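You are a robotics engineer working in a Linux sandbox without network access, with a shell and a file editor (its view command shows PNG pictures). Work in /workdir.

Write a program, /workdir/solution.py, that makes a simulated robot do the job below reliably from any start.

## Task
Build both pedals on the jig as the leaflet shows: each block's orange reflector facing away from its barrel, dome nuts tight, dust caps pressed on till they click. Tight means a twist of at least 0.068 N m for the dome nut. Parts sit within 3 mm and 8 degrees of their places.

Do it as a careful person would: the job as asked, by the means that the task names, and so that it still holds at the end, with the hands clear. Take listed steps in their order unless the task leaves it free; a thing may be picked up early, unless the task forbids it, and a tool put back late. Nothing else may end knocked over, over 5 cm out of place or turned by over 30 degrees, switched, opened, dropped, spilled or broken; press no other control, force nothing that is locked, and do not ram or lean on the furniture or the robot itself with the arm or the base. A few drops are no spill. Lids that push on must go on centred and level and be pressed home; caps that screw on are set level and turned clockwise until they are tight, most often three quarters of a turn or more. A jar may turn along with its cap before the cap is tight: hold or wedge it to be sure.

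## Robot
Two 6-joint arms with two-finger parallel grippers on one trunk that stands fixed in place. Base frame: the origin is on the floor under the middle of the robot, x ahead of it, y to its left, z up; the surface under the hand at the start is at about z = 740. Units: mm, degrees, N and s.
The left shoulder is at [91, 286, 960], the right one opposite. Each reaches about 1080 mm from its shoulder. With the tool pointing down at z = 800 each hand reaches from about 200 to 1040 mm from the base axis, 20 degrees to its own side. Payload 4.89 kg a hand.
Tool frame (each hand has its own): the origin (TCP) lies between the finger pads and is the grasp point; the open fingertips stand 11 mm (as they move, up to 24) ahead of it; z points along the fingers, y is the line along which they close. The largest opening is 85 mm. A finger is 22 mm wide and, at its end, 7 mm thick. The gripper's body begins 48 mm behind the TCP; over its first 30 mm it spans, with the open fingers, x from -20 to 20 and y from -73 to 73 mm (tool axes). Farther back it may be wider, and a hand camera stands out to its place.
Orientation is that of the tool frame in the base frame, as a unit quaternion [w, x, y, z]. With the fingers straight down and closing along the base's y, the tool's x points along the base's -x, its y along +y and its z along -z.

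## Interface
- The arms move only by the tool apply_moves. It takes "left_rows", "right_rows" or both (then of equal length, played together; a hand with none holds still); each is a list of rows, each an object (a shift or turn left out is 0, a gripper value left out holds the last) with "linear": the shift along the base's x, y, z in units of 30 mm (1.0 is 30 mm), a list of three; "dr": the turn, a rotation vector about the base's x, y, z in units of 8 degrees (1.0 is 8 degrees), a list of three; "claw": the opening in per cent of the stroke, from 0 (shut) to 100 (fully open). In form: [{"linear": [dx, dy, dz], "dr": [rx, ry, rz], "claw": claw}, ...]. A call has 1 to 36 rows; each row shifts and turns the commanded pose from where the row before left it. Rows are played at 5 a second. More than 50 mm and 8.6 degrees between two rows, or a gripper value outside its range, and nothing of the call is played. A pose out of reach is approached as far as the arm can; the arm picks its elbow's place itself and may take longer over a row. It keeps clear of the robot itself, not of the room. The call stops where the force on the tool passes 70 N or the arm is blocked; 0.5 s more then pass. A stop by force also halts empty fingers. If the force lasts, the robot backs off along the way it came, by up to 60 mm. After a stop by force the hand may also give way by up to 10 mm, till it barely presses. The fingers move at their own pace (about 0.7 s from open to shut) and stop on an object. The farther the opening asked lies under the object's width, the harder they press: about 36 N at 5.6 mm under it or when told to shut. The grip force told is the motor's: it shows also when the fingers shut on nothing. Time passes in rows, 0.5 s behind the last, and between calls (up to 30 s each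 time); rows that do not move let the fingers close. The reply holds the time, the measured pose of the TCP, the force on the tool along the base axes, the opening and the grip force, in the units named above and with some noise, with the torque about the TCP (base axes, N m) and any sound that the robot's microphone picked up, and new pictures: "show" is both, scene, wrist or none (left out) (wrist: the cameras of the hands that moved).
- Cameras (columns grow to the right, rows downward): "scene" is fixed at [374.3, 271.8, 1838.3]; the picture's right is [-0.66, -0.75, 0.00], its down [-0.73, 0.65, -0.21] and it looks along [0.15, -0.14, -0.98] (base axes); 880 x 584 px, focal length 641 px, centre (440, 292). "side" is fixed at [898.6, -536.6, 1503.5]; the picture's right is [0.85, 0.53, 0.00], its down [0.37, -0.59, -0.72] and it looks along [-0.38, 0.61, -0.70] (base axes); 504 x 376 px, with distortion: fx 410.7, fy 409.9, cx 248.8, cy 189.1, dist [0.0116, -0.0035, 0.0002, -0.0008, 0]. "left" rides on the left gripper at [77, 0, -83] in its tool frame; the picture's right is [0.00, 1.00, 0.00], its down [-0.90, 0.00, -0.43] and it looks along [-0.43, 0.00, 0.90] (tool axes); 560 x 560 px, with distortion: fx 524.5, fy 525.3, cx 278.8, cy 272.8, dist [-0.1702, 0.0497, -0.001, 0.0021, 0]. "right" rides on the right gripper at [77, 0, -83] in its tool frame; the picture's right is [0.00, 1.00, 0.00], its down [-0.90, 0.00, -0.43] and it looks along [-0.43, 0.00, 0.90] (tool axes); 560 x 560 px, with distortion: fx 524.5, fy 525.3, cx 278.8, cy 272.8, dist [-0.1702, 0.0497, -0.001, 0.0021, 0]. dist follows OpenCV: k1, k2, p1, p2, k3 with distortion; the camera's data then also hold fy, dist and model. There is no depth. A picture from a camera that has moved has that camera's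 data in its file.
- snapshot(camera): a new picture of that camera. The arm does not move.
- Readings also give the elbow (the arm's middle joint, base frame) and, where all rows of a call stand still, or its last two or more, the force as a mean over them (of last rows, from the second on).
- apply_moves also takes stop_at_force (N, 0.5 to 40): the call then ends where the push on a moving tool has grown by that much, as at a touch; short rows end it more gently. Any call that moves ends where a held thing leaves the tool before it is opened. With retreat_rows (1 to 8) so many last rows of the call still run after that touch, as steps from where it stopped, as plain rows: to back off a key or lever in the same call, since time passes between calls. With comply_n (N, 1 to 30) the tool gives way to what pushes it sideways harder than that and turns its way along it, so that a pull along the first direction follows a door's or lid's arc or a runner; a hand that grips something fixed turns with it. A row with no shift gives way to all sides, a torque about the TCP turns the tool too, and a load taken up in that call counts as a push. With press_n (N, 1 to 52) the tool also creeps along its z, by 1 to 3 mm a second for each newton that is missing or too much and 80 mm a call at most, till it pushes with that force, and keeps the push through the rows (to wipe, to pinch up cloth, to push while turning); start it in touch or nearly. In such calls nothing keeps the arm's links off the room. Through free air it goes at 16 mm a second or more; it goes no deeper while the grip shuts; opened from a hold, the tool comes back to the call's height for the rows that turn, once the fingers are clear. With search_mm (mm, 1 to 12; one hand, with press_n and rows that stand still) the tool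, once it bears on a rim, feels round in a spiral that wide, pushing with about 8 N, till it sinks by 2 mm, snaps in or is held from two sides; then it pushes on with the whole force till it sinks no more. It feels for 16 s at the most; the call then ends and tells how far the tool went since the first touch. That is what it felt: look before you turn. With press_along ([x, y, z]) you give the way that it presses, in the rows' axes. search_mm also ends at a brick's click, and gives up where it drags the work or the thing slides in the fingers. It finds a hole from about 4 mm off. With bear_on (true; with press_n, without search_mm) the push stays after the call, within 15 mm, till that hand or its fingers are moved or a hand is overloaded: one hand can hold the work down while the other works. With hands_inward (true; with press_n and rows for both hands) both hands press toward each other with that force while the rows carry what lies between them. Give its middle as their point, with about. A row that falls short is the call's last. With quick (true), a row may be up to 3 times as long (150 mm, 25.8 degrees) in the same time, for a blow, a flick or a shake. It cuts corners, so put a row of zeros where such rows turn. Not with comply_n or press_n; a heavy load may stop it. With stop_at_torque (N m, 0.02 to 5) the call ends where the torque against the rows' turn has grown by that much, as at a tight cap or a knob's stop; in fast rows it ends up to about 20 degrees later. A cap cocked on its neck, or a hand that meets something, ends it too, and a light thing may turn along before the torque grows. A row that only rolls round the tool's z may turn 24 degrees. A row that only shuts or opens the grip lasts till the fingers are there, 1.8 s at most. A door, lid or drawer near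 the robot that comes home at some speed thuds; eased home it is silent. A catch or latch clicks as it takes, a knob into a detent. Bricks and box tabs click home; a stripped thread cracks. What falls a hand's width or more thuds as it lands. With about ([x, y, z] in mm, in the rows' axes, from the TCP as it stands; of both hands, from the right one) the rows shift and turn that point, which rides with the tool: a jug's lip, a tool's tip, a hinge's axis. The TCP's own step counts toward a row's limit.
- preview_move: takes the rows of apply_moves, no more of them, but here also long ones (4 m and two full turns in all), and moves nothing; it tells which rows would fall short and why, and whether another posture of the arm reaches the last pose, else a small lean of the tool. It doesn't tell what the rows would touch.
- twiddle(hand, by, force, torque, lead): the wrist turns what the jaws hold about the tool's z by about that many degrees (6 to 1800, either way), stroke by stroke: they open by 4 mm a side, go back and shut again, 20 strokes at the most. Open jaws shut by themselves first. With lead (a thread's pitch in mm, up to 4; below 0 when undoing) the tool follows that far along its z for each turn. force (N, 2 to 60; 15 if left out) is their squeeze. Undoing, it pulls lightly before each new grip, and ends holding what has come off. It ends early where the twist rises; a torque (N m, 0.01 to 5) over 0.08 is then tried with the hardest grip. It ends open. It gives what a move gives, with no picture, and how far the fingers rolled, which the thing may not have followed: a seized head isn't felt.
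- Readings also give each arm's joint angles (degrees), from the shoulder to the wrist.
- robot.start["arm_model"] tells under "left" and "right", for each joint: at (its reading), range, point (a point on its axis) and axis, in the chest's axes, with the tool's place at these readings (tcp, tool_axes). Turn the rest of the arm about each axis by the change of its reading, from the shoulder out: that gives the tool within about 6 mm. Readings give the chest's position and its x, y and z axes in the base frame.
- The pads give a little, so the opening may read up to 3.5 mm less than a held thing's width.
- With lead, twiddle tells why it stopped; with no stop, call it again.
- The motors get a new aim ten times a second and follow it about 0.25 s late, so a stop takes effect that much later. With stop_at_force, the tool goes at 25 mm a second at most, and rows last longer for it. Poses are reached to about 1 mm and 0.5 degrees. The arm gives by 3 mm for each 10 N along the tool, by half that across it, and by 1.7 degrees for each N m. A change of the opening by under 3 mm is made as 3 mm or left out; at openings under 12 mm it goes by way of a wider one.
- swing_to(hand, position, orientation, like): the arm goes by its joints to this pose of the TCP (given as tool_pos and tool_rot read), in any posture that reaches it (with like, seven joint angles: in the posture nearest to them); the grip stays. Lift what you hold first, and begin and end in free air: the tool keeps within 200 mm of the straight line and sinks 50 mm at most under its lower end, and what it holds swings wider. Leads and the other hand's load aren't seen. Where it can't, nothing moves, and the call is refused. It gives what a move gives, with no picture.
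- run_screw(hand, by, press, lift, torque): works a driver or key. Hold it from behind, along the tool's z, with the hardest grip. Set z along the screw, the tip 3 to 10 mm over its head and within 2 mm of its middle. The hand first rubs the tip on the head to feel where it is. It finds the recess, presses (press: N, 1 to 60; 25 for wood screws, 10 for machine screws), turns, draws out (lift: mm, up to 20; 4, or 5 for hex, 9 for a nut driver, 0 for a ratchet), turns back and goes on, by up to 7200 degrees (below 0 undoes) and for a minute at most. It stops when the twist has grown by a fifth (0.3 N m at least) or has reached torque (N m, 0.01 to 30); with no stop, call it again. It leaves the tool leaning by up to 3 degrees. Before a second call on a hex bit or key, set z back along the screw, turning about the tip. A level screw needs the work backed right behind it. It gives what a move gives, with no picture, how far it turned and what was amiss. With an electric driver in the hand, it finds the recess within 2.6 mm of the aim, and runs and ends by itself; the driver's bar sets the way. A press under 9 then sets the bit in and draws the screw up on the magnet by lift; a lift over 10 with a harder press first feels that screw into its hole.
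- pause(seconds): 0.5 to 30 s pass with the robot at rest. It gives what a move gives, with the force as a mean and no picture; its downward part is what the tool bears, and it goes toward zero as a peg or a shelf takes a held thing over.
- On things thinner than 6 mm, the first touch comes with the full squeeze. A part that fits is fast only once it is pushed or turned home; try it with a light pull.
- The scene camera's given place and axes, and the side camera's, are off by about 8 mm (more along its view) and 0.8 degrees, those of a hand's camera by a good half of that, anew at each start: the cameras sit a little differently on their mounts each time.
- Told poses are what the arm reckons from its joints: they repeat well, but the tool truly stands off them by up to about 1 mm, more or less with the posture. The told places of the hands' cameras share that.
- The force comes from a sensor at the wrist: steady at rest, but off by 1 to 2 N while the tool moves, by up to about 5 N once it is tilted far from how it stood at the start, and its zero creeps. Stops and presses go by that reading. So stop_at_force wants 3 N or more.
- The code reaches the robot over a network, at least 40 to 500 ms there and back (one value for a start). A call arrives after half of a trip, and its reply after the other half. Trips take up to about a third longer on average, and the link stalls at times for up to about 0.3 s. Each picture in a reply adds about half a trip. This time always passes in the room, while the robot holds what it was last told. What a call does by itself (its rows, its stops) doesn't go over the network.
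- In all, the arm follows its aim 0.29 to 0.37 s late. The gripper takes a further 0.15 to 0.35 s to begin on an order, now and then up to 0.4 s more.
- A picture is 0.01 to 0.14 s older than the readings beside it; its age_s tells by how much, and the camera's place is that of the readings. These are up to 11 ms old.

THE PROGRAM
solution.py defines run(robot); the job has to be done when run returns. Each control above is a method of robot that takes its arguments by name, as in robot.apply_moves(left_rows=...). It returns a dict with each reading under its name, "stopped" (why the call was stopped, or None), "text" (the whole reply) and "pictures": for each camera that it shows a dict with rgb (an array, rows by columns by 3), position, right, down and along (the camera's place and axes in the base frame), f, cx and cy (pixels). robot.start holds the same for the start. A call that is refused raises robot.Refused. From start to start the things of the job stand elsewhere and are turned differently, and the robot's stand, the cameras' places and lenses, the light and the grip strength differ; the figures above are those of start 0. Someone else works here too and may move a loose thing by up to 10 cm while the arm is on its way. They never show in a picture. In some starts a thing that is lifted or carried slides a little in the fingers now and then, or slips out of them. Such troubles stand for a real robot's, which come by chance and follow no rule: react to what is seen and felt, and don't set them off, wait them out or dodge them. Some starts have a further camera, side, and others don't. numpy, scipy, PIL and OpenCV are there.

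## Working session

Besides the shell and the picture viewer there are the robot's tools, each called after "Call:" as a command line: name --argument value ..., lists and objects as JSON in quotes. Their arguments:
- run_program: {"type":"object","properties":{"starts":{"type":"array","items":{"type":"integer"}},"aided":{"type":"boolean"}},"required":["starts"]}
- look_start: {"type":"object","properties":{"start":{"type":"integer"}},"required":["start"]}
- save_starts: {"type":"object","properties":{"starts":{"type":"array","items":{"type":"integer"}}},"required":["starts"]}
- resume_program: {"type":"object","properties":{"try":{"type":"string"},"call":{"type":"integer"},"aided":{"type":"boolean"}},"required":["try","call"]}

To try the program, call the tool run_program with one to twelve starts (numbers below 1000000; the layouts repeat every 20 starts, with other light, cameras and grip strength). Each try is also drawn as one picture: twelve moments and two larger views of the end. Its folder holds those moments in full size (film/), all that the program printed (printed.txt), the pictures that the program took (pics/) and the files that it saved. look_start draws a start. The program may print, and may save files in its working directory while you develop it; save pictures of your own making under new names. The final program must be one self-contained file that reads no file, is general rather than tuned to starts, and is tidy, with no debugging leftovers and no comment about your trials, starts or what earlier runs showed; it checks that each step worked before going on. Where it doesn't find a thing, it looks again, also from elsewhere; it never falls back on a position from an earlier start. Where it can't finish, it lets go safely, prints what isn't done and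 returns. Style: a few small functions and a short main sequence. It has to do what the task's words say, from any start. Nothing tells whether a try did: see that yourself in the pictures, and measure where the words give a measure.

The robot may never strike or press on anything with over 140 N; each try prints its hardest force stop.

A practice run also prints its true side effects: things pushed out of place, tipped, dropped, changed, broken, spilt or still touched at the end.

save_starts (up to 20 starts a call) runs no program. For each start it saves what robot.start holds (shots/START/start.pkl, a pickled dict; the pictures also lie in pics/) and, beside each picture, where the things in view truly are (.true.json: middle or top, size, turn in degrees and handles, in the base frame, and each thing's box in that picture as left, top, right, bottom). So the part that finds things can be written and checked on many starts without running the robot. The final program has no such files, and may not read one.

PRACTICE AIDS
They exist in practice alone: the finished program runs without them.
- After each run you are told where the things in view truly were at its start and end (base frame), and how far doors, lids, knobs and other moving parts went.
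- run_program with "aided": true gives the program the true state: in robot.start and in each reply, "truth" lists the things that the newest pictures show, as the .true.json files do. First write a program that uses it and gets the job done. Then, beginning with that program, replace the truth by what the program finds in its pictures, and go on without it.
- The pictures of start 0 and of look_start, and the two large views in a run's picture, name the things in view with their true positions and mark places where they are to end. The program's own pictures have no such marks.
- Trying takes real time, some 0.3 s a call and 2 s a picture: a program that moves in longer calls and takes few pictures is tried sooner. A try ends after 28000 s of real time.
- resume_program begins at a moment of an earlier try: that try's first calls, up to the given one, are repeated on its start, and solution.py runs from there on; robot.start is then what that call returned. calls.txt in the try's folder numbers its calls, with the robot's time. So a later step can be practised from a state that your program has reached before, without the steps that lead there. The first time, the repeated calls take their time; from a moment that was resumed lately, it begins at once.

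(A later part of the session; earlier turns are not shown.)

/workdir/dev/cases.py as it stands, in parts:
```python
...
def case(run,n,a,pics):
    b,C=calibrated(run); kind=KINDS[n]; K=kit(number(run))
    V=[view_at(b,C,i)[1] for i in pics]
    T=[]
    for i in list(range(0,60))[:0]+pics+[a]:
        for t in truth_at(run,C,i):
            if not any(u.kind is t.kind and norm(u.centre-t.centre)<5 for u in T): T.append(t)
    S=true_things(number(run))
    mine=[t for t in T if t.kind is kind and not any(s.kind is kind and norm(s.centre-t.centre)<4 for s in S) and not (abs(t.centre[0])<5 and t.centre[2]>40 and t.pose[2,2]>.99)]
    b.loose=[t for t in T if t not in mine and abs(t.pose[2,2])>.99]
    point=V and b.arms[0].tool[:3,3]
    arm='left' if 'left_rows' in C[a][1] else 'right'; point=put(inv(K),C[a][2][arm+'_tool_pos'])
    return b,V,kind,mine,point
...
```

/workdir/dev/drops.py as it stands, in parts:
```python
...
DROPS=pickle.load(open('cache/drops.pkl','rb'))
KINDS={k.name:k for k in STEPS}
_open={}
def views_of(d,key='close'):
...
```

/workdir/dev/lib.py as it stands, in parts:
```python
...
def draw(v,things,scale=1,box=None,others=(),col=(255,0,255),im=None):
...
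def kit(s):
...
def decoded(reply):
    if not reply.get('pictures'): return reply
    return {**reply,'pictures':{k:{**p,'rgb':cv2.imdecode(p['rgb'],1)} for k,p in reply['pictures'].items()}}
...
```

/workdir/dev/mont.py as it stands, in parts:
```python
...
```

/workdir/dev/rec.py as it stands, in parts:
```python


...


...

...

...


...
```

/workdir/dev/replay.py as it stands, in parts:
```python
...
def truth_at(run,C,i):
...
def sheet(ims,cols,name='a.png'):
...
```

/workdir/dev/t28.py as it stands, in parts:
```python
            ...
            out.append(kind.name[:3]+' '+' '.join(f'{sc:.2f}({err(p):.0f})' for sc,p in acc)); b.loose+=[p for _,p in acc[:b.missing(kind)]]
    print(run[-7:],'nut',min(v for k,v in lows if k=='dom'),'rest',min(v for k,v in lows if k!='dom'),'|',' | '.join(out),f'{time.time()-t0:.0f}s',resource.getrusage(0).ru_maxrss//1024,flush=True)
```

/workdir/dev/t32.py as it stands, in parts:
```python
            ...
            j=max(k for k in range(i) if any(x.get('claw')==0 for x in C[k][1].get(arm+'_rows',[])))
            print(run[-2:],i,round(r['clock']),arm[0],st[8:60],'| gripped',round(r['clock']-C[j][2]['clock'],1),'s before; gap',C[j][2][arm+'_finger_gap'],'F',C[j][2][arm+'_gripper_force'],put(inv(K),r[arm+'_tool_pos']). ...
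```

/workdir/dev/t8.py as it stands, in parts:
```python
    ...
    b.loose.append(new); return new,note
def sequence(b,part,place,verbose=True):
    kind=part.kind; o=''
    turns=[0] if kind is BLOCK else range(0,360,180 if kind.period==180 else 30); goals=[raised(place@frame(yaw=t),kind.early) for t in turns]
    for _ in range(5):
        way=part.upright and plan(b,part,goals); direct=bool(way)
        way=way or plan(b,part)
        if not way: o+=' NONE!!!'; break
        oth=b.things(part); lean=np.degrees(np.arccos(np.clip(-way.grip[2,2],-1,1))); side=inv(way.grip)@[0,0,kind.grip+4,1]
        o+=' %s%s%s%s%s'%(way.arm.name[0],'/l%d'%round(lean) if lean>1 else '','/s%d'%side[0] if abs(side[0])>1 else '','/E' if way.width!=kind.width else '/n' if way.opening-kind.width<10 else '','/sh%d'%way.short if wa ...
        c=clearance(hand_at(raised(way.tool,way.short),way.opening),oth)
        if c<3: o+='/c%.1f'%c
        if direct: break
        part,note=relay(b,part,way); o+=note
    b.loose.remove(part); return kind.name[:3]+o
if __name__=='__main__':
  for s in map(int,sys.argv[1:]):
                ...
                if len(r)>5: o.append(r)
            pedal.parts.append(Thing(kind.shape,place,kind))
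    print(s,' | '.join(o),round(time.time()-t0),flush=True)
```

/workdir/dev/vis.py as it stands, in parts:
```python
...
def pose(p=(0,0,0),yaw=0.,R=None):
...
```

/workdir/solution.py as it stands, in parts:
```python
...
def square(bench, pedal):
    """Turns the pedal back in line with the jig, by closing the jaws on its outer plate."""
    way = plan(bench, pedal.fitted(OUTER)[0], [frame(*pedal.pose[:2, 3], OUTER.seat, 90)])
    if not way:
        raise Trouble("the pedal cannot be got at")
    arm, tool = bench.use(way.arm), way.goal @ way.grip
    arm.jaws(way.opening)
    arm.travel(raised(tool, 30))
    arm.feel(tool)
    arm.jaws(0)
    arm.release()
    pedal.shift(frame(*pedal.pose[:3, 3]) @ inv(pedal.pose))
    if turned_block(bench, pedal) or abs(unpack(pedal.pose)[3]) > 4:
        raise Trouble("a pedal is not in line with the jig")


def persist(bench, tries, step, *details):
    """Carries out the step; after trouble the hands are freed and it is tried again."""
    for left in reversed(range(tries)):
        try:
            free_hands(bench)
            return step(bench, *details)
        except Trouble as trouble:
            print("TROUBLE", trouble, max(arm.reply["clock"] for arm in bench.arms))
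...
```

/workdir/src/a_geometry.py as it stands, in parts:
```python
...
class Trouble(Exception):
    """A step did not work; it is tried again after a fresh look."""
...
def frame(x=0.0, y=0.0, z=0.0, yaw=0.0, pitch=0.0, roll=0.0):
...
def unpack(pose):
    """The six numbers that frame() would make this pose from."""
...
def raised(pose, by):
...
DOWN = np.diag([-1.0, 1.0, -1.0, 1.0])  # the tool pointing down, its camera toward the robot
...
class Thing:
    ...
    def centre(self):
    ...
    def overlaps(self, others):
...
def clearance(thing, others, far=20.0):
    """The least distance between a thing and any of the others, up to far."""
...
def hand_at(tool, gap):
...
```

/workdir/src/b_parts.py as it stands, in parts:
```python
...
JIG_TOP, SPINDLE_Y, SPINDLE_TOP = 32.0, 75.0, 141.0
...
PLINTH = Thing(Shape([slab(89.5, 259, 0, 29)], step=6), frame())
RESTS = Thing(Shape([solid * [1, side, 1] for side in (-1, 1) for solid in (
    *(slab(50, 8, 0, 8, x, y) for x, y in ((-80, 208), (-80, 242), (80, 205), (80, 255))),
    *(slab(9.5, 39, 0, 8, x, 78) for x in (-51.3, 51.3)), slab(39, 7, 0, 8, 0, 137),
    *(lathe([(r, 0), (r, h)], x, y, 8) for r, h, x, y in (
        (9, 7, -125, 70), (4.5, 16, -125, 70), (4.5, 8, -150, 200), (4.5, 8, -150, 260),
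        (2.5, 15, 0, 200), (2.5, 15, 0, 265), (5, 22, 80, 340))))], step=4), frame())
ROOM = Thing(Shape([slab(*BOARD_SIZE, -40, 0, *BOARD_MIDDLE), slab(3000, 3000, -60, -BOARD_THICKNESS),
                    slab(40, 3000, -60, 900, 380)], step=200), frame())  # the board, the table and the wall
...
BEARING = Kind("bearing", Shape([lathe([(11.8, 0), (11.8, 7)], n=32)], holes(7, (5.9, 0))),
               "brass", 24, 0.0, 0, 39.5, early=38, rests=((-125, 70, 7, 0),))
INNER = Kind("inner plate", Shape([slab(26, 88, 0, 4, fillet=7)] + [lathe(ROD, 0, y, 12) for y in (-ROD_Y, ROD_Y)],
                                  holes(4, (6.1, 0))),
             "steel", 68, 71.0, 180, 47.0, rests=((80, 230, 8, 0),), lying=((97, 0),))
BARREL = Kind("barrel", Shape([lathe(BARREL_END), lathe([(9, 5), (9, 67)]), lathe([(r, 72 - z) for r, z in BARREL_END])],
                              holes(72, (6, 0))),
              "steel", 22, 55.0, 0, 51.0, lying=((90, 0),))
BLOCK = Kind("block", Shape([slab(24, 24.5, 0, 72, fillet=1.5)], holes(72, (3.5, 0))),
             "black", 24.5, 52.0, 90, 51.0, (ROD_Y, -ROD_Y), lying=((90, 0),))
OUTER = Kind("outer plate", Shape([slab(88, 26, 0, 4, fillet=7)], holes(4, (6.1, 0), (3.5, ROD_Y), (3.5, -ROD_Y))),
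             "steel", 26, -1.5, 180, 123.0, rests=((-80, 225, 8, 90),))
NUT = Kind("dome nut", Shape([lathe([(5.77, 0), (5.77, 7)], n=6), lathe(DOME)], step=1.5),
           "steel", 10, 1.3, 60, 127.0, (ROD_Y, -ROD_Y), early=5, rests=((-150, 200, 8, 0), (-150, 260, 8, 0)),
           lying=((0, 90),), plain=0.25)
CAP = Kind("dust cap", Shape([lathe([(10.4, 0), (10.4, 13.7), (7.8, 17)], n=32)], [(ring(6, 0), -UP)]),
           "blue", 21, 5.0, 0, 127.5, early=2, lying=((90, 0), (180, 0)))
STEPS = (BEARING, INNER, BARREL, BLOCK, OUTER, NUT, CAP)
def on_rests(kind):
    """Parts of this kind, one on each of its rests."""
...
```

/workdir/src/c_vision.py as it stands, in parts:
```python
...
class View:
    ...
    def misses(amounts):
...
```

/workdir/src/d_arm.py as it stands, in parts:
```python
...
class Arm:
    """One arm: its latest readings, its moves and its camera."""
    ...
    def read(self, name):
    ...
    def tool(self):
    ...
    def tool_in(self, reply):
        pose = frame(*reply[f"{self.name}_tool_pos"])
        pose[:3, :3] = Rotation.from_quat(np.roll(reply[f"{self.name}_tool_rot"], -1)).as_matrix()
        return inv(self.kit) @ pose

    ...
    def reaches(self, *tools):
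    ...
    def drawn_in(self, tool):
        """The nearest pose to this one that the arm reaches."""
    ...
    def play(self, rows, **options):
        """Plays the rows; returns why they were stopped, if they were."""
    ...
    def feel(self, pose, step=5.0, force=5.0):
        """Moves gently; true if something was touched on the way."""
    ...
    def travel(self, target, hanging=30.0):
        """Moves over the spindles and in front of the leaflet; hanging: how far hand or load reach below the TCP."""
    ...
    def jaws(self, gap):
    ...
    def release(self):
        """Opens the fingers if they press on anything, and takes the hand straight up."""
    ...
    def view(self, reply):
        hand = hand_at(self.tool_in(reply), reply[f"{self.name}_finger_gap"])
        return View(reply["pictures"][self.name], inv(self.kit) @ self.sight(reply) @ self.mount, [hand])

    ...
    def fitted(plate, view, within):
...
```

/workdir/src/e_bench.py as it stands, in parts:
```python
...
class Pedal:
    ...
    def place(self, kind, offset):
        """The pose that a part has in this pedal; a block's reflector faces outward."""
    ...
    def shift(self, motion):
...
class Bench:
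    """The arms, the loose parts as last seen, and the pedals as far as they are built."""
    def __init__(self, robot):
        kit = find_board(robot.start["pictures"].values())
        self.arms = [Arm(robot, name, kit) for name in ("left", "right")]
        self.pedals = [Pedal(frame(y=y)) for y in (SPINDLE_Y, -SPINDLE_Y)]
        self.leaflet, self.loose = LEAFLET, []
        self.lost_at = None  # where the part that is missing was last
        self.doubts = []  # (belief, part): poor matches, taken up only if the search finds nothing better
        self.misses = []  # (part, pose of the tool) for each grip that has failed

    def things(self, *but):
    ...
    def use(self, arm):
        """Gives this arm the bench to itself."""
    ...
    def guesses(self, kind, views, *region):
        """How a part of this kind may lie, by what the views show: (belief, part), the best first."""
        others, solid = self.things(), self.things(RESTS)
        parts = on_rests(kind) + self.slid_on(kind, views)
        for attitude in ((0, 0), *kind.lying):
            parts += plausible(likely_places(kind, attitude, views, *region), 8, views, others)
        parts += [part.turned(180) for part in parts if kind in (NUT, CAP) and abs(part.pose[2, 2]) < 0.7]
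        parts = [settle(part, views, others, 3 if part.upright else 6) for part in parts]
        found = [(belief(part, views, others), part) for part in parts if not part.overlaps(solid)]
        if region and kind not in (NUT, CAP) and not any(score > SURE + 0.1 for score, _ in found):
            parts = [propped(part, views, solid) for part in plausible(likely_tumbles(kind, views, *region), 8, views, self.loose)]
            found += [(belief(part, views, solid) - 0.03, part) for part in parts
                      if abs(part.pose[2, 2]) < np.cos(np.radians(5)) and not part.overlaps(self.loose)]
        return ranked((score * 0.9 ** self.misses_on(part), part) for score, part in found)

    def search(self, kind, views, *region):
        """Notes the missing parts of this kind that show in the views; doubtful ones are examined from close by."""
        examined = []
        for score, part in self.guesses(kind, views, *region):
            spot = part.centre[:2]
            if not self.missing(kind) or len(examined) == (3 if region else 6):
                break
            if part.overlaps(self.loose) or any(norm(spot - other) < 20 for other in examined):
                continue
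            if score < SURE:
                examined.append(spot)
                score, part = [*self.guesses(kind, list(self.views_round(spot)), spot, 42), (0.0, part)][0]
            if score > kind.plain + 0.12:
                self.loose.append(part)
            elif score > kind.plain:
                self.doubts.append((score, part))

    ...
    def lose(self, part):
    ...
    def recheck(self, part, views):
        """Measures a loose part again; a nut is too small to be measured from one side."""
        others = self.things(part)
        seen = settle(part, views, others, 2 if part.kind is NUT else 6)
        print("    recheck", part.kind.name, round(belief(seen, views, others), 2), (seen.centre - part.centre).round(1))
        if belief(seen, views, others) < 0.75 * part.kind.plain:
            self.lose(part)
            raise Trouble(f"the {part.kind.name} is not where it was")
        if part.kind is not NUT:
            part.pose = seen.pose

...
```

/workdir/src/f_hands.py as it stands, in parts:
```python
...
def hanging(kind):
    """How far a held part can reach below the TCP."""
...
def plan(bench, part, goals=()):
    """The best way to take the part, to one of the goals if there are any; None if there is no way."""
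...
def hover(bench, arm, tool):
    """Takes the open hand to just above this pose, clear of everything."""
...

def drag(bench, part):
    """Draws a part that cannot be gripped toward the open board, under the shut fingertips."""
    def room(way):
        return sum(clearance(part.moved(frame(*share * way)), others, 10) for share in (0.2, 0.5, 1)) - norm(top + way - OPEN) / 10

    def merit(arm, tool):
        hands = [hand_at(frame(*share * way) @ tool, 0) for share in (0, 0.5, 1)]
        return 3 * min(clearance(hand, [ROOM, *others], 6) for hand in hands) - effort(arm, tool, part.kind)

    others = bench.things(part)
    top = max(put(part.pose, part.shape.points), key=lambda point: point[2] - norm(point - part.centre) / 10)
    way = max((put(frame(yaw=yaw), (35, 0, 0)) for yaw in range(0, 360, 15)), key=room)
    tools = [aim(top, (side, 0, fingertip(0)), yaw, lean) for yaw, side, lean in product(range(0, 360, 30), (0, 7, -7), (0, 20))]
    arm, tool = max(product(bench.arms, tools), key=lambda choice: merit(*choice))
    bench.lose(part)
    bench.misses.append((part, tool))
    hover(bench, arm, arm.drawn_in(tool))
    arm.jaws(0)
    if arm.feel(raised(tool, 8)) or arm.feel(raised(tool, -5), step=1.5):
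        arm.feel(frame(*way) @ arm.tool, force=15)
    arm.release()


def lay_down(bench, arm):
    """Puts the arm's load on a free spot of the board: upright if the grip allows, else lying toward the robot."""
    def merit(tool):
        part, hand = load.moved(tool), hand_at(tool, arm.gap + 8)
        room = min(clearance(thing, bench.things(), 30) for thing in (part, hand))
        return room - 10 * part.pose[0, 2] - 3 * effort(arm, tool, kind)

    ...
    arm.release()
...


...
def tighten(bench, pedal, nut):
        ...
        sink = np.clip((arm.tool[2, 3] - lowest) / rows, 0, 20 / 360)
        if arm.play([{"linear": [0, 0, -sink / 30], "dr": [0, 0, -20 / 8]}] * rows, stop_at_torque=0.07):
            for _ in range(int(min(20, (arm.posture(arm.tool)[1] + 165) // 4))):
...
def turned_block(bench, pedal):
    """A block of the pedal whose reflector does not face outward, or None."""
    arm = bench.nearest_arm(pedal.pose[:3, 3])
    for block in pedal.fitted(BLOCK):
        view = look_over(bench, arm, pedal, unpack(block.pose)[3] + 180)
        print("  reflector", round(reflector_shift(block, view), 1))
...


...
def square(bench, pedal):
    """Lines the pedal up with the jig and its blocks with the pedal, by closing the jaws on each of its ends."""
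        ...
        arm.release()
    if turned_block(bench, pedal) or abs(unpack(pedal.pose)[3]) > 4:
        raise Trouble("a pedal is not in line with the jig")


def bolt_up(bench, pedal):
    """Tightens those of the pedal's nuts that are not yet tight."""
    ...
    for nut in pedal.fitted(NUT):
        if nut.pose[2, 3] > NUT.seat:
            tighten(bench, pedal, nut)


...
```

```bash
cd /workdir && cat > dev/ed.py <<'E'
def sub(path, old, new, count=1):
    s=open(path).read()
    assert s.count(old)>=1, (path, old)
    open(path,'w').write(s.replace(old,new,count))
def between(path, a, b, new):
    s=open(path).read(); i=s.index(a); j=s.index(b,i) if b else len(s)
    open(path,'w').write(s[:i]+new+s[j:])
A,B,C,D,E,F=[f'/workdir/src/{n}.py' for n in 'a_geometry b_parts c_vision d_arm e_bench f_hands'.split()]
E
cd dev && python - <<'E'
from ed import *
sub(F,'if nut.pose[2, 3] > NUT.seat:','if nut.pose[2, 3] > NUT.seat + 0.05:')
between(F,'''    for block in pedal.fitted(BLOCK):
        straight''','    if turned_block(bench, pedal) or','''    pedal.shift(frame(*pedal.pose[:3, 3]) @ inv(pedal.pose))
    for block in pedal.fitted(BLOCK):
        way = plan(bench, block, [block.pose])
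        if not way:
            raise Trouble("a pedal cannot be got at")
        arm = bench.use(way.arm)
        arm.jaws(way.opening)
        arm.travel(raised(way.tool, 55))
        if not arm.feel(way.tool):
            arm.jaws(0)
        arm.release()
''')
between(F,'''    hover(bench, arm, arm.drawn_in(tool))''','def lay_down','''    if not arm.reaches(tool):
        raise Trouble(f"the {part.kind.name} is out of reach")
    hover(bench, arm, tool)
    arm.jaws(0)
    arm.feel(raised(tool, 8))
    if arm.feel(raised(tool, -5), step=1.5) and arm.tool[2, 3] < tool[2, 3] + 4:
        arm.feel(frame(*way) @ arm.tool, force=15)
    arm.release()


''')
sub('t8.py',"""            pedal.parts.append(Thing(kind.shape,place,kind))
""","""            pedal.parts.append(Thing(kind.shape,raised(place,kind.early*(kind is NUT)),kind))
        if kind in (NUT,CAP):
            for p in b.pedals:
                for k in p.fitted(BLOCK):
                    w=plan(b,k,[k.pose])
                    if not w or abs(w.tool[2,2])<.99 or w.opening<38 or norm((w.tool-k.pose)[:2,3])>1: o.append('sq '+(str((w.arm.name[0],w.opening,unpack(inv(k.pose)@w.tool@DOWN)[[0,1,4]].round().tolist())) if w else 'NONE'))
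""")
sub('t8.py',"way.short>3","way.short>0")
E
(timeout 560 python t8.py 0 1 2 3 4 5 6 7 8 9 > /tmp/a.txt 2>&1 &  timeout 560 python t8.py 10 11 12 13 14 15 16 17 18 19 > /tmp/b.txt 2>&1; wait); cat /tmp/a.txt /tmp/b.txt | cut -c1-330
```

```text
0 out l/c1.6 | out r/c1.6 5
1 blo r/l23 | blo l/l45->(-145 0 tilt 0 drop 0) r | out l/c1.6 | out r/c1.6 5
2 blo r->(-145 0 tilt 0 drop 0) l | out l/c1.6 | out r/c1.6 5
3 blo l/l23 | blo l/l45->(-145 0 tilt 0 drop 0) r | out l/c1.6 | out r/c1.6 5
4 out l/c1.6 | out r/c1.6 4
5 out l/c1.6 | out r/c1.6 4
6 blo l/l45->(-145 0 tilt 0 drop 0) r | out l/c1.6 | out r/c1.6 4
7 out l/c1.6 | out r/c1.6 4
8 out l/c1.6 | out r/c1.6 4
9 out l/c1.6 | out r/c1.6 4
10 out l/c1.6 | out r/c1.6 5
11 blo l/l45->(-145 0 tilt 0 drop 0) r | out l/c1.6 | out r/c1.6 5
12 bea r/l22 | inn r/l23 | bar r/l23 | blo r/l23 | out l/c1.6 | out r/l23/c2.3 | sq ('r', 38.5, [8.0, -0.0, -22.0]) | sq ('r', 38.5, [8.0, -0.0, -22.0]) 5
13 out l/c1.6 | out r/c1.6 4
14 out l/c1.6 | out r/c1.6 4
15 blo r/l23 | out l/c1.6 | out r/c1.6 4
16 bea r/l22 | inn r/l23 | bar r/l23 | blo l/l23 | out l/c1.6 | out r/l23/c2.3 | sq ('r', 38.5, [8.0, -0.0, -22.0]) | sq ('r', 38.5, [8.0, -0.0, -22.0]) 5
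17 out l/c1.6 | out r/c1.6 | dus l/l23 4
18 out l/c1.6 | out r/c1.6 4
19 bea r/l22 | inn r/l23 | bar r/l23 | blo r/l23 | out l/c1.6 | out r/l23/c2.3 | sq ('r', 38.5, [8.0, -0.0, -22.0]) | sq ('r', 38.5, [8.0, -0.0, -22.0]) 5
```

```bash
cd /workdir/dev && rm -f cache/ex*.pkl && cat > t30.py <<'E'
"""guesses() + planner on the deliberate drops of run 012"""
from drops import *
import drops, t8
from t8 import sequence
t8.__dict__.update({k:v for k,v in globals().items() if k in t8.__dict__ and k not in ('sequence','__name__','relay')})
names=sys.argv[1].split(','); total=0
for n,d in enumerate(DROPS):
    if 'centre' not in d or not any(k in d['name'] for k in names) or d['centre'][2]<-20: continue
    b,V=views_of(d); C=drops._open[d['run']][1]; kind=KINDS[d['name']]; total+=1
    for a in b.arms: a.__dict__.pop('travel',None)
    T=[t for i in d['close'] for t in truth_at(d['run'],C,i)]; b.loose=[]
    for t in T:
        if t.upright and norm(t.centre-d['centre'])>6 and not t.overlaps(b.loose): b.loose.append(t)
    f=f'cache/ex{n}.pkl'
    if not os.path.exists(f):
        extra=[p for p in on_rests(NUT) if kind is NUT and norm(p.centre-d['centre'])>6 and not p.overlaps(b.loose)]; b.loose+=extra
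        score,part=[*[g for g in b.guesses(kind,V,(d['centre']+[7,-9,0])[:2],42) if norm(g[1].centre-d['centre'])<70],(0,None)][0]; pickle.dump((score,part and part.pose),open(f,'wb'))
        for p in extra: b.loose.remove(p)
    score,r=pickle.load(open(f,'rb'))
    if r is None or score<kind.plain: print(n,d['run'][-2:],d['name'],'unseen',round(score,2),d['centre'],d['tilt'],flush=True); continue
    part=Thing(kind.shape,r,kind); tilt=np.degrees(np.arccos(part.pose[2,2])); e=part.centre-d['centre']
    dt=min(abs(tilt-d['tilt']),abs(180-tilt-d['tilt']) if kind not in (CAP,NUT,INNER) else 99)
    b.loose=[t for t in b.loose if abs(t.centre[0])>10 or t.centre[2]<40]+[part]; t0=time.time()
    for p in b.pedals: p.parts=[Thing(k.shape,p.place(k,o),k) for k in STEPS[:STEPS.index(kind)] for o in k.offsets]
    res=sequence(b,part,b.pedals[0].place(kind,kind.offsets[0]))
    for p in b.pedals: p.parts=[]
    wrong=norm(e)>3 or dt>6
    if wrong or score<kind.plain+.12 or any(k in res for k in ('NONE','/sh','/E','UNREACH')) or '-v' in sys.argv: print(n,f"{score:.2f} t{d['tilt']:.0f}",'WRONG %s %d'%(e.round(),tilt) if wrong else '',d['centre'].astype(int).tolist(),re.sub(r'->\(.*? tilt (\d+) .*?\)',r'>\1',res),f'{time.time()-t0:.0f}s',flush=True)
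print(total,'drops')
E
(timeout 1500 python t30.py inner,barrel,bearing,nut,cap > /tmp/a.txt 2>&1 &  timeout 1500 python t30.py block,outer > /tmp/b.txt 2>&1; wait); cat /tmp/a.txt /tmp/b.txt | cut -c1-200
```

```text
1 0.78 t64  [139, 108, 26] bar l/l68>90 r/l45/sh2>0 l 2s
4 0.81 t20  [-106, 70, 8] bea l>0 l/sh2 1s
5 0.53 t90  [-30, -187, 9] dus r/l68/sh2>22 l 1s
6 0.51 t90  [-122, 214, 6] dom NONE!!! 1s
7 0.30 t0  [-149, -201, 13] dom l 0s
9 0.46 t90  [-222, 178, -8] dom l/l68/s-7/n/sh2>22 l 0s
11 0.80 t90  [22, -184, 11] bar r/l90/s7/sh2/c1.6>90 l/l45>0 l 10s
16 0.51 t90  [-121, -204, 5] dom r/l45/s7/sh2>0 l 0s
18 0.53 t90  [-127, 220, 5] dom l/l45/s7/sh2>0 l 0s
26 42 dome nut unseen 0.25 [-142. -192.    6.] 0.0
28 0.49 t90  [-120, 270, 6] dom l/l45/s7/n/sh2>0 l 0s
31 0.72 t94  [45, 217, 40] inn l/l45/s-18/E>0 l 0s
33 0.94 t0  [-97, 72, 4] bea l/sh2 0s
35 0.29 t0  [-150, -202, 14] dom r 0s
48 0.49 t90  [-85, 160, 5] dom NONE!!! 1s
50 0.82 t90  [-43, -251, 11] bar r/l45/s7/sh2/c1.9>0 l 2s
53 0.92 t0  [-98, -70, 3] bea l/sh2 0s
54 0.59 t151 WRONG [-0.  2.  1.] 0 [-16, 188, 8] dus l 0s
55 0.50 t90  [-122, 270, 4] dom l/l45/s7/sh2>0 l 0s
56 0.47 t90  [-92, 154, 4] dom l/l45/s7/sh2>0 l 0s
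58 45 dome nut unseen 0.22 [ -50. -116.    6.] 121.0
63 0.94 t0  [-97, 71, 2] bea l/sh2 0s
64 0.86 t180  [42, 228, 8] dus l/l135/n/sh4/c1.3>89 r/l68>22 l 5s
66 0.51 t90  [-68, -128, 5] dom r/l68/n/sh4/c1.0>22 l 1s
68 0.51 t90  [-109, 168, 4] dom l/l45/s7/sh2>0 l 0s
74 48 dome nut unseen 0.25 [-149. -200.   15.] 0.0
76 0.53 t90  [-115, 50, 4] dom NONE!!! 1s
81 0.89 t21  [-67, -72, 8] bea r/l23/s-7>0 l/sh2 1s
82 0.50 t90  [-77, 168, 5] dom NONE!!! 1s
84 0.50 t90  [-123, 196, 5] dom l/l45/s7/sh2>0 l 0s
93 0.34 t0  [-150, -201, 13] dom l 0s
95 0.83 t90  [167, 244, -3] bar l/l68/s-7/n/sh4>89 r/l45/sh2>0 l 6s
96 0.75 t98  [-24, 166, 22] inn l/l45/s10/E>0 l 0s
98 0.93 t0  [-76, -72, 3] bea r/sh2 0s
100 0.52 t90  [-65, 101, 5] dom NONE!!! 1s
69 drops
3 0.88 t7  [-55, -184, 6] out r>0 l/sh2 0s
13 0.94 t0  [-85, 178, 2] out l/l23/s-30>0 l/sh2 1s
19 0.54 t90 WRONG [-0.  0. -5.] 87 [113, -83, 12] blo r/l90/E/sh2>89 l/l45>0 l 1s
22 0.90 t163  [-110, -229, 9] out r/sh4>0 l/sh2 0s
32 0.63 t90 WRONG [-3. -0. -0.] 73 [-75, 225, 22] out NONE!!! 0s
39 0.71 t90  [28, 263, 12] blo l/l90/E>89 l/l45>0 l 1s
52 0.87 t9  [-65, 198, 8] out l/sh4>0 l/sh2 1s
62 0.85 t154  [-52, 201, 6] out l/s-18/n/sh7>0 l/sh2 1s
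69 0.50 t90  [96, 20, 11] blo l/l90/s7/E/c2.2>89 l/l45>0 l 1s
77 0.67 t90  [72, -34, 12] blo r/l90/s-7/E>89 l/l45>0 l 2s
21 drops
```

```bash
cd /workdir/dev && cat > t39.py <<'E'
from drops import *
import drops
IMS=[]
for n in map(int,sys.argv[1:]):
    d=DROPS[n]; b,V=views_of(d); C=drops._open[d['run']][1]; kind=KINDS[d['name']]
    T=[t for i in d['close'] for t in truth_at(d['run'],C,i)]; b.loose=[]
    for t in T:
        if t.upright and norm(t.centre-d['centre'])>6 and not t.overlaps(b.loose): b.loose.append(t)
    score,r=pickle.load(open(f'cache/ex{n}.pkl','rb')); part=Thing(kind.shape,r,kind)
    print(n,unpack(r).round(),round(part.bottom,1),[(t.kind.name[:5],round(clearance(part,[t],40))) for t in b.loose if clearance(part,[t],40)<40],'fixed',round(clearance(part,[RESTS,PLINTH],40),1))
    IMS.append(draw(V[0],[part],1,200))
sheet(IMS,6)
E
python t39.py 6 48 76 82 100 32
```

```text
6 [-118.  220.    5.  -32.   -0.   90.] -0.1 [('outer', 15), ('dome ', 37)] fixed 8.4
48 [-91. 163.   5.  64.   0.  90.] -0.1 [('outer', 12), ('block', 28)] fixed 25.4
76 [-120.   47.    5.  120.    0.   90.] -0.1 [('beari', 6)] fixed 7.4
82 [ -72.  164.    5. -129.   -0.   90.] 0.1 [('outer', 6)] fixed 21.1
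100 [-67.  95.   5. 159.   0.  90.] -0.3 [] fixed 3.2
32 [-76. 225.  21. -90.   0.  74.] 8.6 [] fixed 0.7
```

View /workdir/dev/a.png

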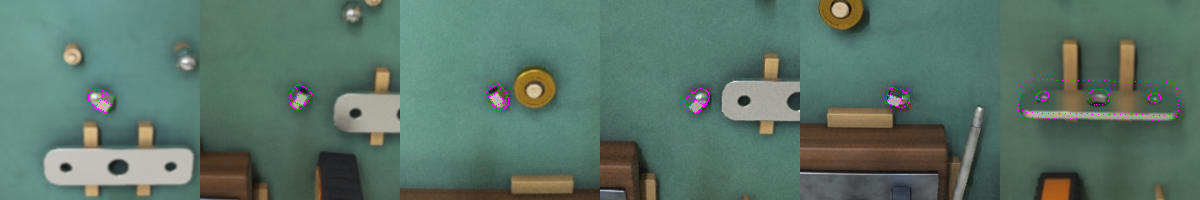

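```bash
cd /workdir/dev && python - <<'E'
from ed import *
sub(E,'if region and kind not in (NUT, CAP) and','if region and kind is not NUT and')
sub(E,'elif score > kind.plain:','elif score > 0.75 * kind.plain:')
sub(E,'''            self.lose(part)
            raise''','''            self.lose(part)
            self.misses.append((part, part.pose))
            raise''')
sub(E,"# (part, pose of the tool) for each grip that has failed","# (part, pose of the tool) for each try at a part that has failed")
sub(F,'''        drag(bench, part)
''','''        print("  drag", part.kind.name, bool(way))
        drag(bench, part)
''')
sub(E,'''            if score > kind.plain + 0.12:''','''            print("    seen", kind.name, spot.round(), round(score, 2), part.centre.round(), round(np.degrees(np.arccos(part.pose[2, 2].clip(-1, 1)))))
            if score > kind.plain + 0.12:''')
E
cat > inject.py <<'E'


# ---- development only: drops parts on purpose, to exercise the recovery
_thread, _dropped, _persist, _tighten, _carry_out = thread, [], persist, tighten, carry_out
PLANS = {"full": {}, "early": {INNER: 5, BARREL: 2, BEARING: 1}, "middle": {BLOCK: 2, OUTER: 3}, "late": {NUT: 3, CAP: 3}}


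def _mode(bench):
    return MODES.get(tuple(bench.arms[0].robot.start["left_tool_pos"]), "full")


def persist(bench, tries, step, *details):
    if _mode(bench) == "full":
        return _persist(bench, tries, step, *details)
    if step is bolt_up or step is square:
        return None
    if step is carry_out and STEPS.index(details[0]) > max(map(STEPS.index, PLANS[_mode(bench)])):
        return None
    return _persist(bench, tries + (20 if step is carry_out else 0), step, *details)


def thread(bench, arm, pedal, offset, turn):
    kind = arm.load.kind
    key = (kind.name, offset, pedal.pose[1, 3] > 0)
    rng = np.random.default_rng(abs(int(bench.arms[0].robot.start["left_tool_pos"][0] * 10)) * 1000 + len(_dropped))
    if _dropped.count(key) < PLANS[_mode(bench)].get(kind, 0):
        _dropped.append(key)
        target = raised(pedal.place(kind, offset) @ turn, SPINDLE_TOP - kind.seat + 30) @ inv(arm.load.pose)
        rows = []
        arm.play = lambda r, **k: rows.extend(r)
        arm.travel(target, hanging(kind))
        del arm.play
        at = int(rng.integers(2, len(rows) + 1))
        rows[at - 1]["claw"] = min(100, 100 * (arm.gap + 12) / 85)
        arm.play(rows[:at + 2])
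        arm.play([{}] * 3)
        arm.jaws(0)
        print("DROP", kind.name, at, len(rows), unpack(arm.tool)[:3].round())
        raise Trouble("injected")
    return _thread(bench, arm, pedal, offset, turn)
E
cat ../src/*.py | python -m pyflakes 2>/dev/null | head
```

```text
(no output)
```

Call:
save_starts --starts '[80,81,82,83,84,85,86,87,88,90,92,97]'

```text
shots/80: start.pkl, pics/000_scene.true.json, pics/000_right.true.json, pics/000_left.true.json, pics/000_side.true.json
shots/81: start.pkl, pics/000_scene.true.json, pics/000_right.true.json, pics/000_left.true.json, pics/000_side.true.json
shots/82: start.pkl, pics/000_scene.true.json, pics/000_right.true.json, pics/000_left.true.json, pics/000_side.true.json
shots/83: start.pkl, pics/000_scene.true.json, pics/000_right.true.json, pics/000_left.true.json, pics/000_side.true.json
shots/84: start.pkl, pics/000_scene.true.json, pics/000_right.true.json, pics/000_left.true.json, pics/000_side.true.json
shots/85: start.pkl, pics/000_scene.true.json, pics/000_right.true.json, pics/000_left.true.json, pics/000_side.true.json
shots/86: start.pkl, pics/000_scene.true.json, pics/000_right.true.json, pics/000_left.true.json, pics/000_side.true.json
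shots/87: start.pkl, pics/000_scene.true.json, pics/000_right.true.json, pics/000_left.true.json, pics/000_side.true.json
shots/88: start.pkl, pics/000_scene.true.json, pics/000_right.true.json, pics/000_left.true.json, pics/000_side.true.json
shots/90: start.pkl, pics/000_scene.true.json, pics/000_right.true.json, pics/000_left.true.json, pics/000_side.true.json
shots/92: start.pkl, pics/000_scene.true.json, pics/000_right.true.json, pics/000_left.true.json, pics/000_side.true.json
shots/97: start.pkl, pics/000_scene.true.json, pics/000_right.true.json, pics/000_left.true.json, pics/000_side.true.json
```

```bash
cd /workdir/dev && cat > fake.py <<'E'
"""A kinematic stand-in for the robot, to catch plain errors."""
from lib import *
class Fake:
    Refused=RuntimeError
    def __init__(s,n): s.start=pickle.load(open(f'../shots/{n}/start.pkl','rb')); s.r=dict(s.start); s.width=0; s.stops=lambda kw:None; s.n=0; s.log=[]
    def apply_moves(s,**kw):
        a='left' if 'left_rows' in kw else 'right'; r=s.r=dict(s.r); s.n+=1
        p=np.array(r[a+'_tool_pos']); R=Rotation.from_quat(np.roll(r[a+'_tool_rot'],-1))
        for row in kw[a+'_rows']:
            d=np.array(row.get('linear',[0,0,0]))*30; w=np.array(row.get('dr',[0,0,0]))*8
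            assert norm(d)<=50 and (norm(w)<=8.6 or norm(w)<=24 and norm(d)<.5),row
            p=p+d; R=Rotation.from_rotvec(w,degrees=True)*R
            if 'claw' in row:
                assert 0<=row['claw']<=100; g=row['claw']*.85; r[a+'_finger_gap']=max(g,s.width); r[a+'_gripper_force']=38 if g<s.width-1 or g==0 else 0
        r[a+'_tool_pos']=list(p); r[a+'_tool_rot']=list(np.roll(R.as_quat(),1)); r['stopped']=s.stops(kw); r['text']=''
        M=R.as_matrix(); pic=dict(s.start['pictures'][a]); pic.update(position=p+M@[77,0,-83],right=M@[0,1,0],down=M@[-.9,0,-.43],along=M@[-.43,0,.9]); r['pictures']={a:pic}
        s.log.append((a,len(kw[a+'_rows']),p.round(),[k for k in kw if 'rows' not in k])); return r
def bench_for(n,upto):
    f=Fake(n); b=Bench(f)
    for a in b.arms: a.kit=kit(n)
    for p in b.pedals: p.parts=[Thing(k.shape,raised(p.place(k,o),k.early*(k is NUT)),k) for k in STEPS[:STEPS.index(upto)+1] for o in k.offsets]
    return f,b
if __name__=='__main__':
    Pedal.measure=lambda *a:None
    for n in (0,12):
        f,b=bench_for(n,NUT); f.width=10; c=[0]
        def stops(kw):
            if 'stop_at_torque' in kw:
                c[0]+=1
                if c[0]%8==0: f.r['left_finger_gap']=f.r['right_finger_gap']=11.3; return 'torque'
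        f.stops=stops
        for p in b.pedals:
            try: square(b,p)
            except Trouble as e: print(e)
            try: bolt_up(b,p)
            except Trouble as e: print(e)
        print(f.n,[round(k.pose[2,3],1) for p in b.pedals for k in p.fitted(NUT)])
    for kind,pose in ((NUT,frame(-54.4,-104.4,0)),(NUT,frame(-43,-136,5,85,0,90)),(NUT,frame(-67,95,5,159,0,90)),(OUTER,frame(-76,225,21,-90,0,90)),(NUT,frame(20,-75,32,85,0,0)),(NUT,frame(-5,5,32,85,0,0))):
        f,b=bench_for(0,OUTER); part=Thing(kind.shape,pose,kind); b.loose=[part]; f.stops=lambda kw:None; t0=time.time()
        way=plan(b,part); calls_=[]
        for a in b.arms: a.feel=lambda pose,step=5,force=5,a=a:(calls_.append(pose),Arm.feel(a,pose,step,force),step==1.5)[2]
        drag(b,part); t=calls_[0]
        print(kind.name,pose[:3,3],'plan',way and way.short,'drag',unpack(t@DOWN).round(),(calls_[-1]-t)[:3,3].round(),'clear',round(clearance(hand_at(raised(t,-8),0),b.things()+[ROOM]),1),f'{time.time()-t0:.0f}s')
E
timeout 500 python fake.py
```

```text
  reflector inf
a pedal is not in line with the jig
  tight 0.0 11.3 0.0
  tight 0.0 11.3 0.0
  reflector inf
a pedal is not in line with the jig
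  tight 0.0 11.3 -0.0
  tight 0.0 11.3 -0.0
255 [np.float64(127.0), np.float64(127.0), np.float64(127.0), np.float64(127.0)]
  reflector inf
a pedal is not in line with the jig
  tight 0.0 11.3 0.0
  tight 0.0 11.3 0.0
  reflector inf
a pedal is not in line with the jig
  tight 0.0 11.3 0.0
  tight 0.0 11.3 -0.0
255 [np.float64(127.0), np.float64(127.0), np.float64(127.0), np.float64(127.0)]
dome nut [ -54.4 -104.4    0. ] plan None drag [ -69. -104.   41.  180.   20.    0.] [-25. -25. -13.] clear 3.5 6s
dome nut [ -43. -136.    5.] plan None drag [ -36. -144.   42.   90.   -0.    0.] [-18. -30. -13.] clear 3.8 4s
dome nut [-67.  95.   5.] plan None drag [-69. 109.  40. 120.  20.   0.] [-35.   0. -13.] clear 4.8 3s
outer plate [-76. 225.  21.] plan None drag [-83. 225.  66.   0.  -0.   0.] [ 35.   0. -13.] clear 20.0 1s
dome nut [ 20. -75.  32.] plan None drag [ 35. -75.  73.   0.  20.   0.] [ 35.  -0. -13.] clear 3.3 8s
dome nut [-5.  5. 32.] plan 0 drag [-5. -2. 77. 90. -0.  0.] [-35.  -0. -13.] clear 9.4 4s
```

```bash
cd /workdir && cat > dev/build.py <<'E'
import glob,pickle,sys
modes={}
for a in sys.argv[1:]:
    m,ss=a.split('=')
    for s in ss.split(','): modes[tuple(pickle.load(open(f'/workdir/shots/{s}/start.pkl','rb'))['left_tool_pos'])]=m
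src=''.join(open(f).read() for f in sorted(glob.glob('/workdir/src/*.py')))
open('/workdir/solution.py','w').write(src+open('/workdir/dev/inject.py').read()+f'\nMODES = {modes!r}\n'+open('/workdir/dev/rec.py').read())
print(modes)
E
python dev/build.py full=81,88,92 early=80,82,83,84 middle=85,86 late=87,90,97 && python -c "import ast;ast.parse(open('solution.py').read())"; df -h /workdir | tail -1; free -m | head -2
```

```text
{(628.8, 229.0, 1056.7): 'full', (532.9, 297.3, 1089.1): 'full', (503.2, 368.4, 1005.6): 'full', (603.2, 348.7, 1072.2): 'early', (505.7, 241.1, 1065.9): 'early', (610.0, 316.1, 1076.2): 'early', (609.3, 215.4, 1039.7): 'early', (511.8, 317.9, 1022.4): 'middle', (588.6, 258.0, 1105.5): 'middle', (671.9, 430.3, 1064.3): 'late', (552.0, 349.6, 1009.9): 'late', (617.8, 292.5, 1090.4): 'late'}
/dev/vda        252G  6.5G   75G   8% /
               total        used        free      shared  buff/cache   available
Mem:            3984         362        3248          13         611        3622
```

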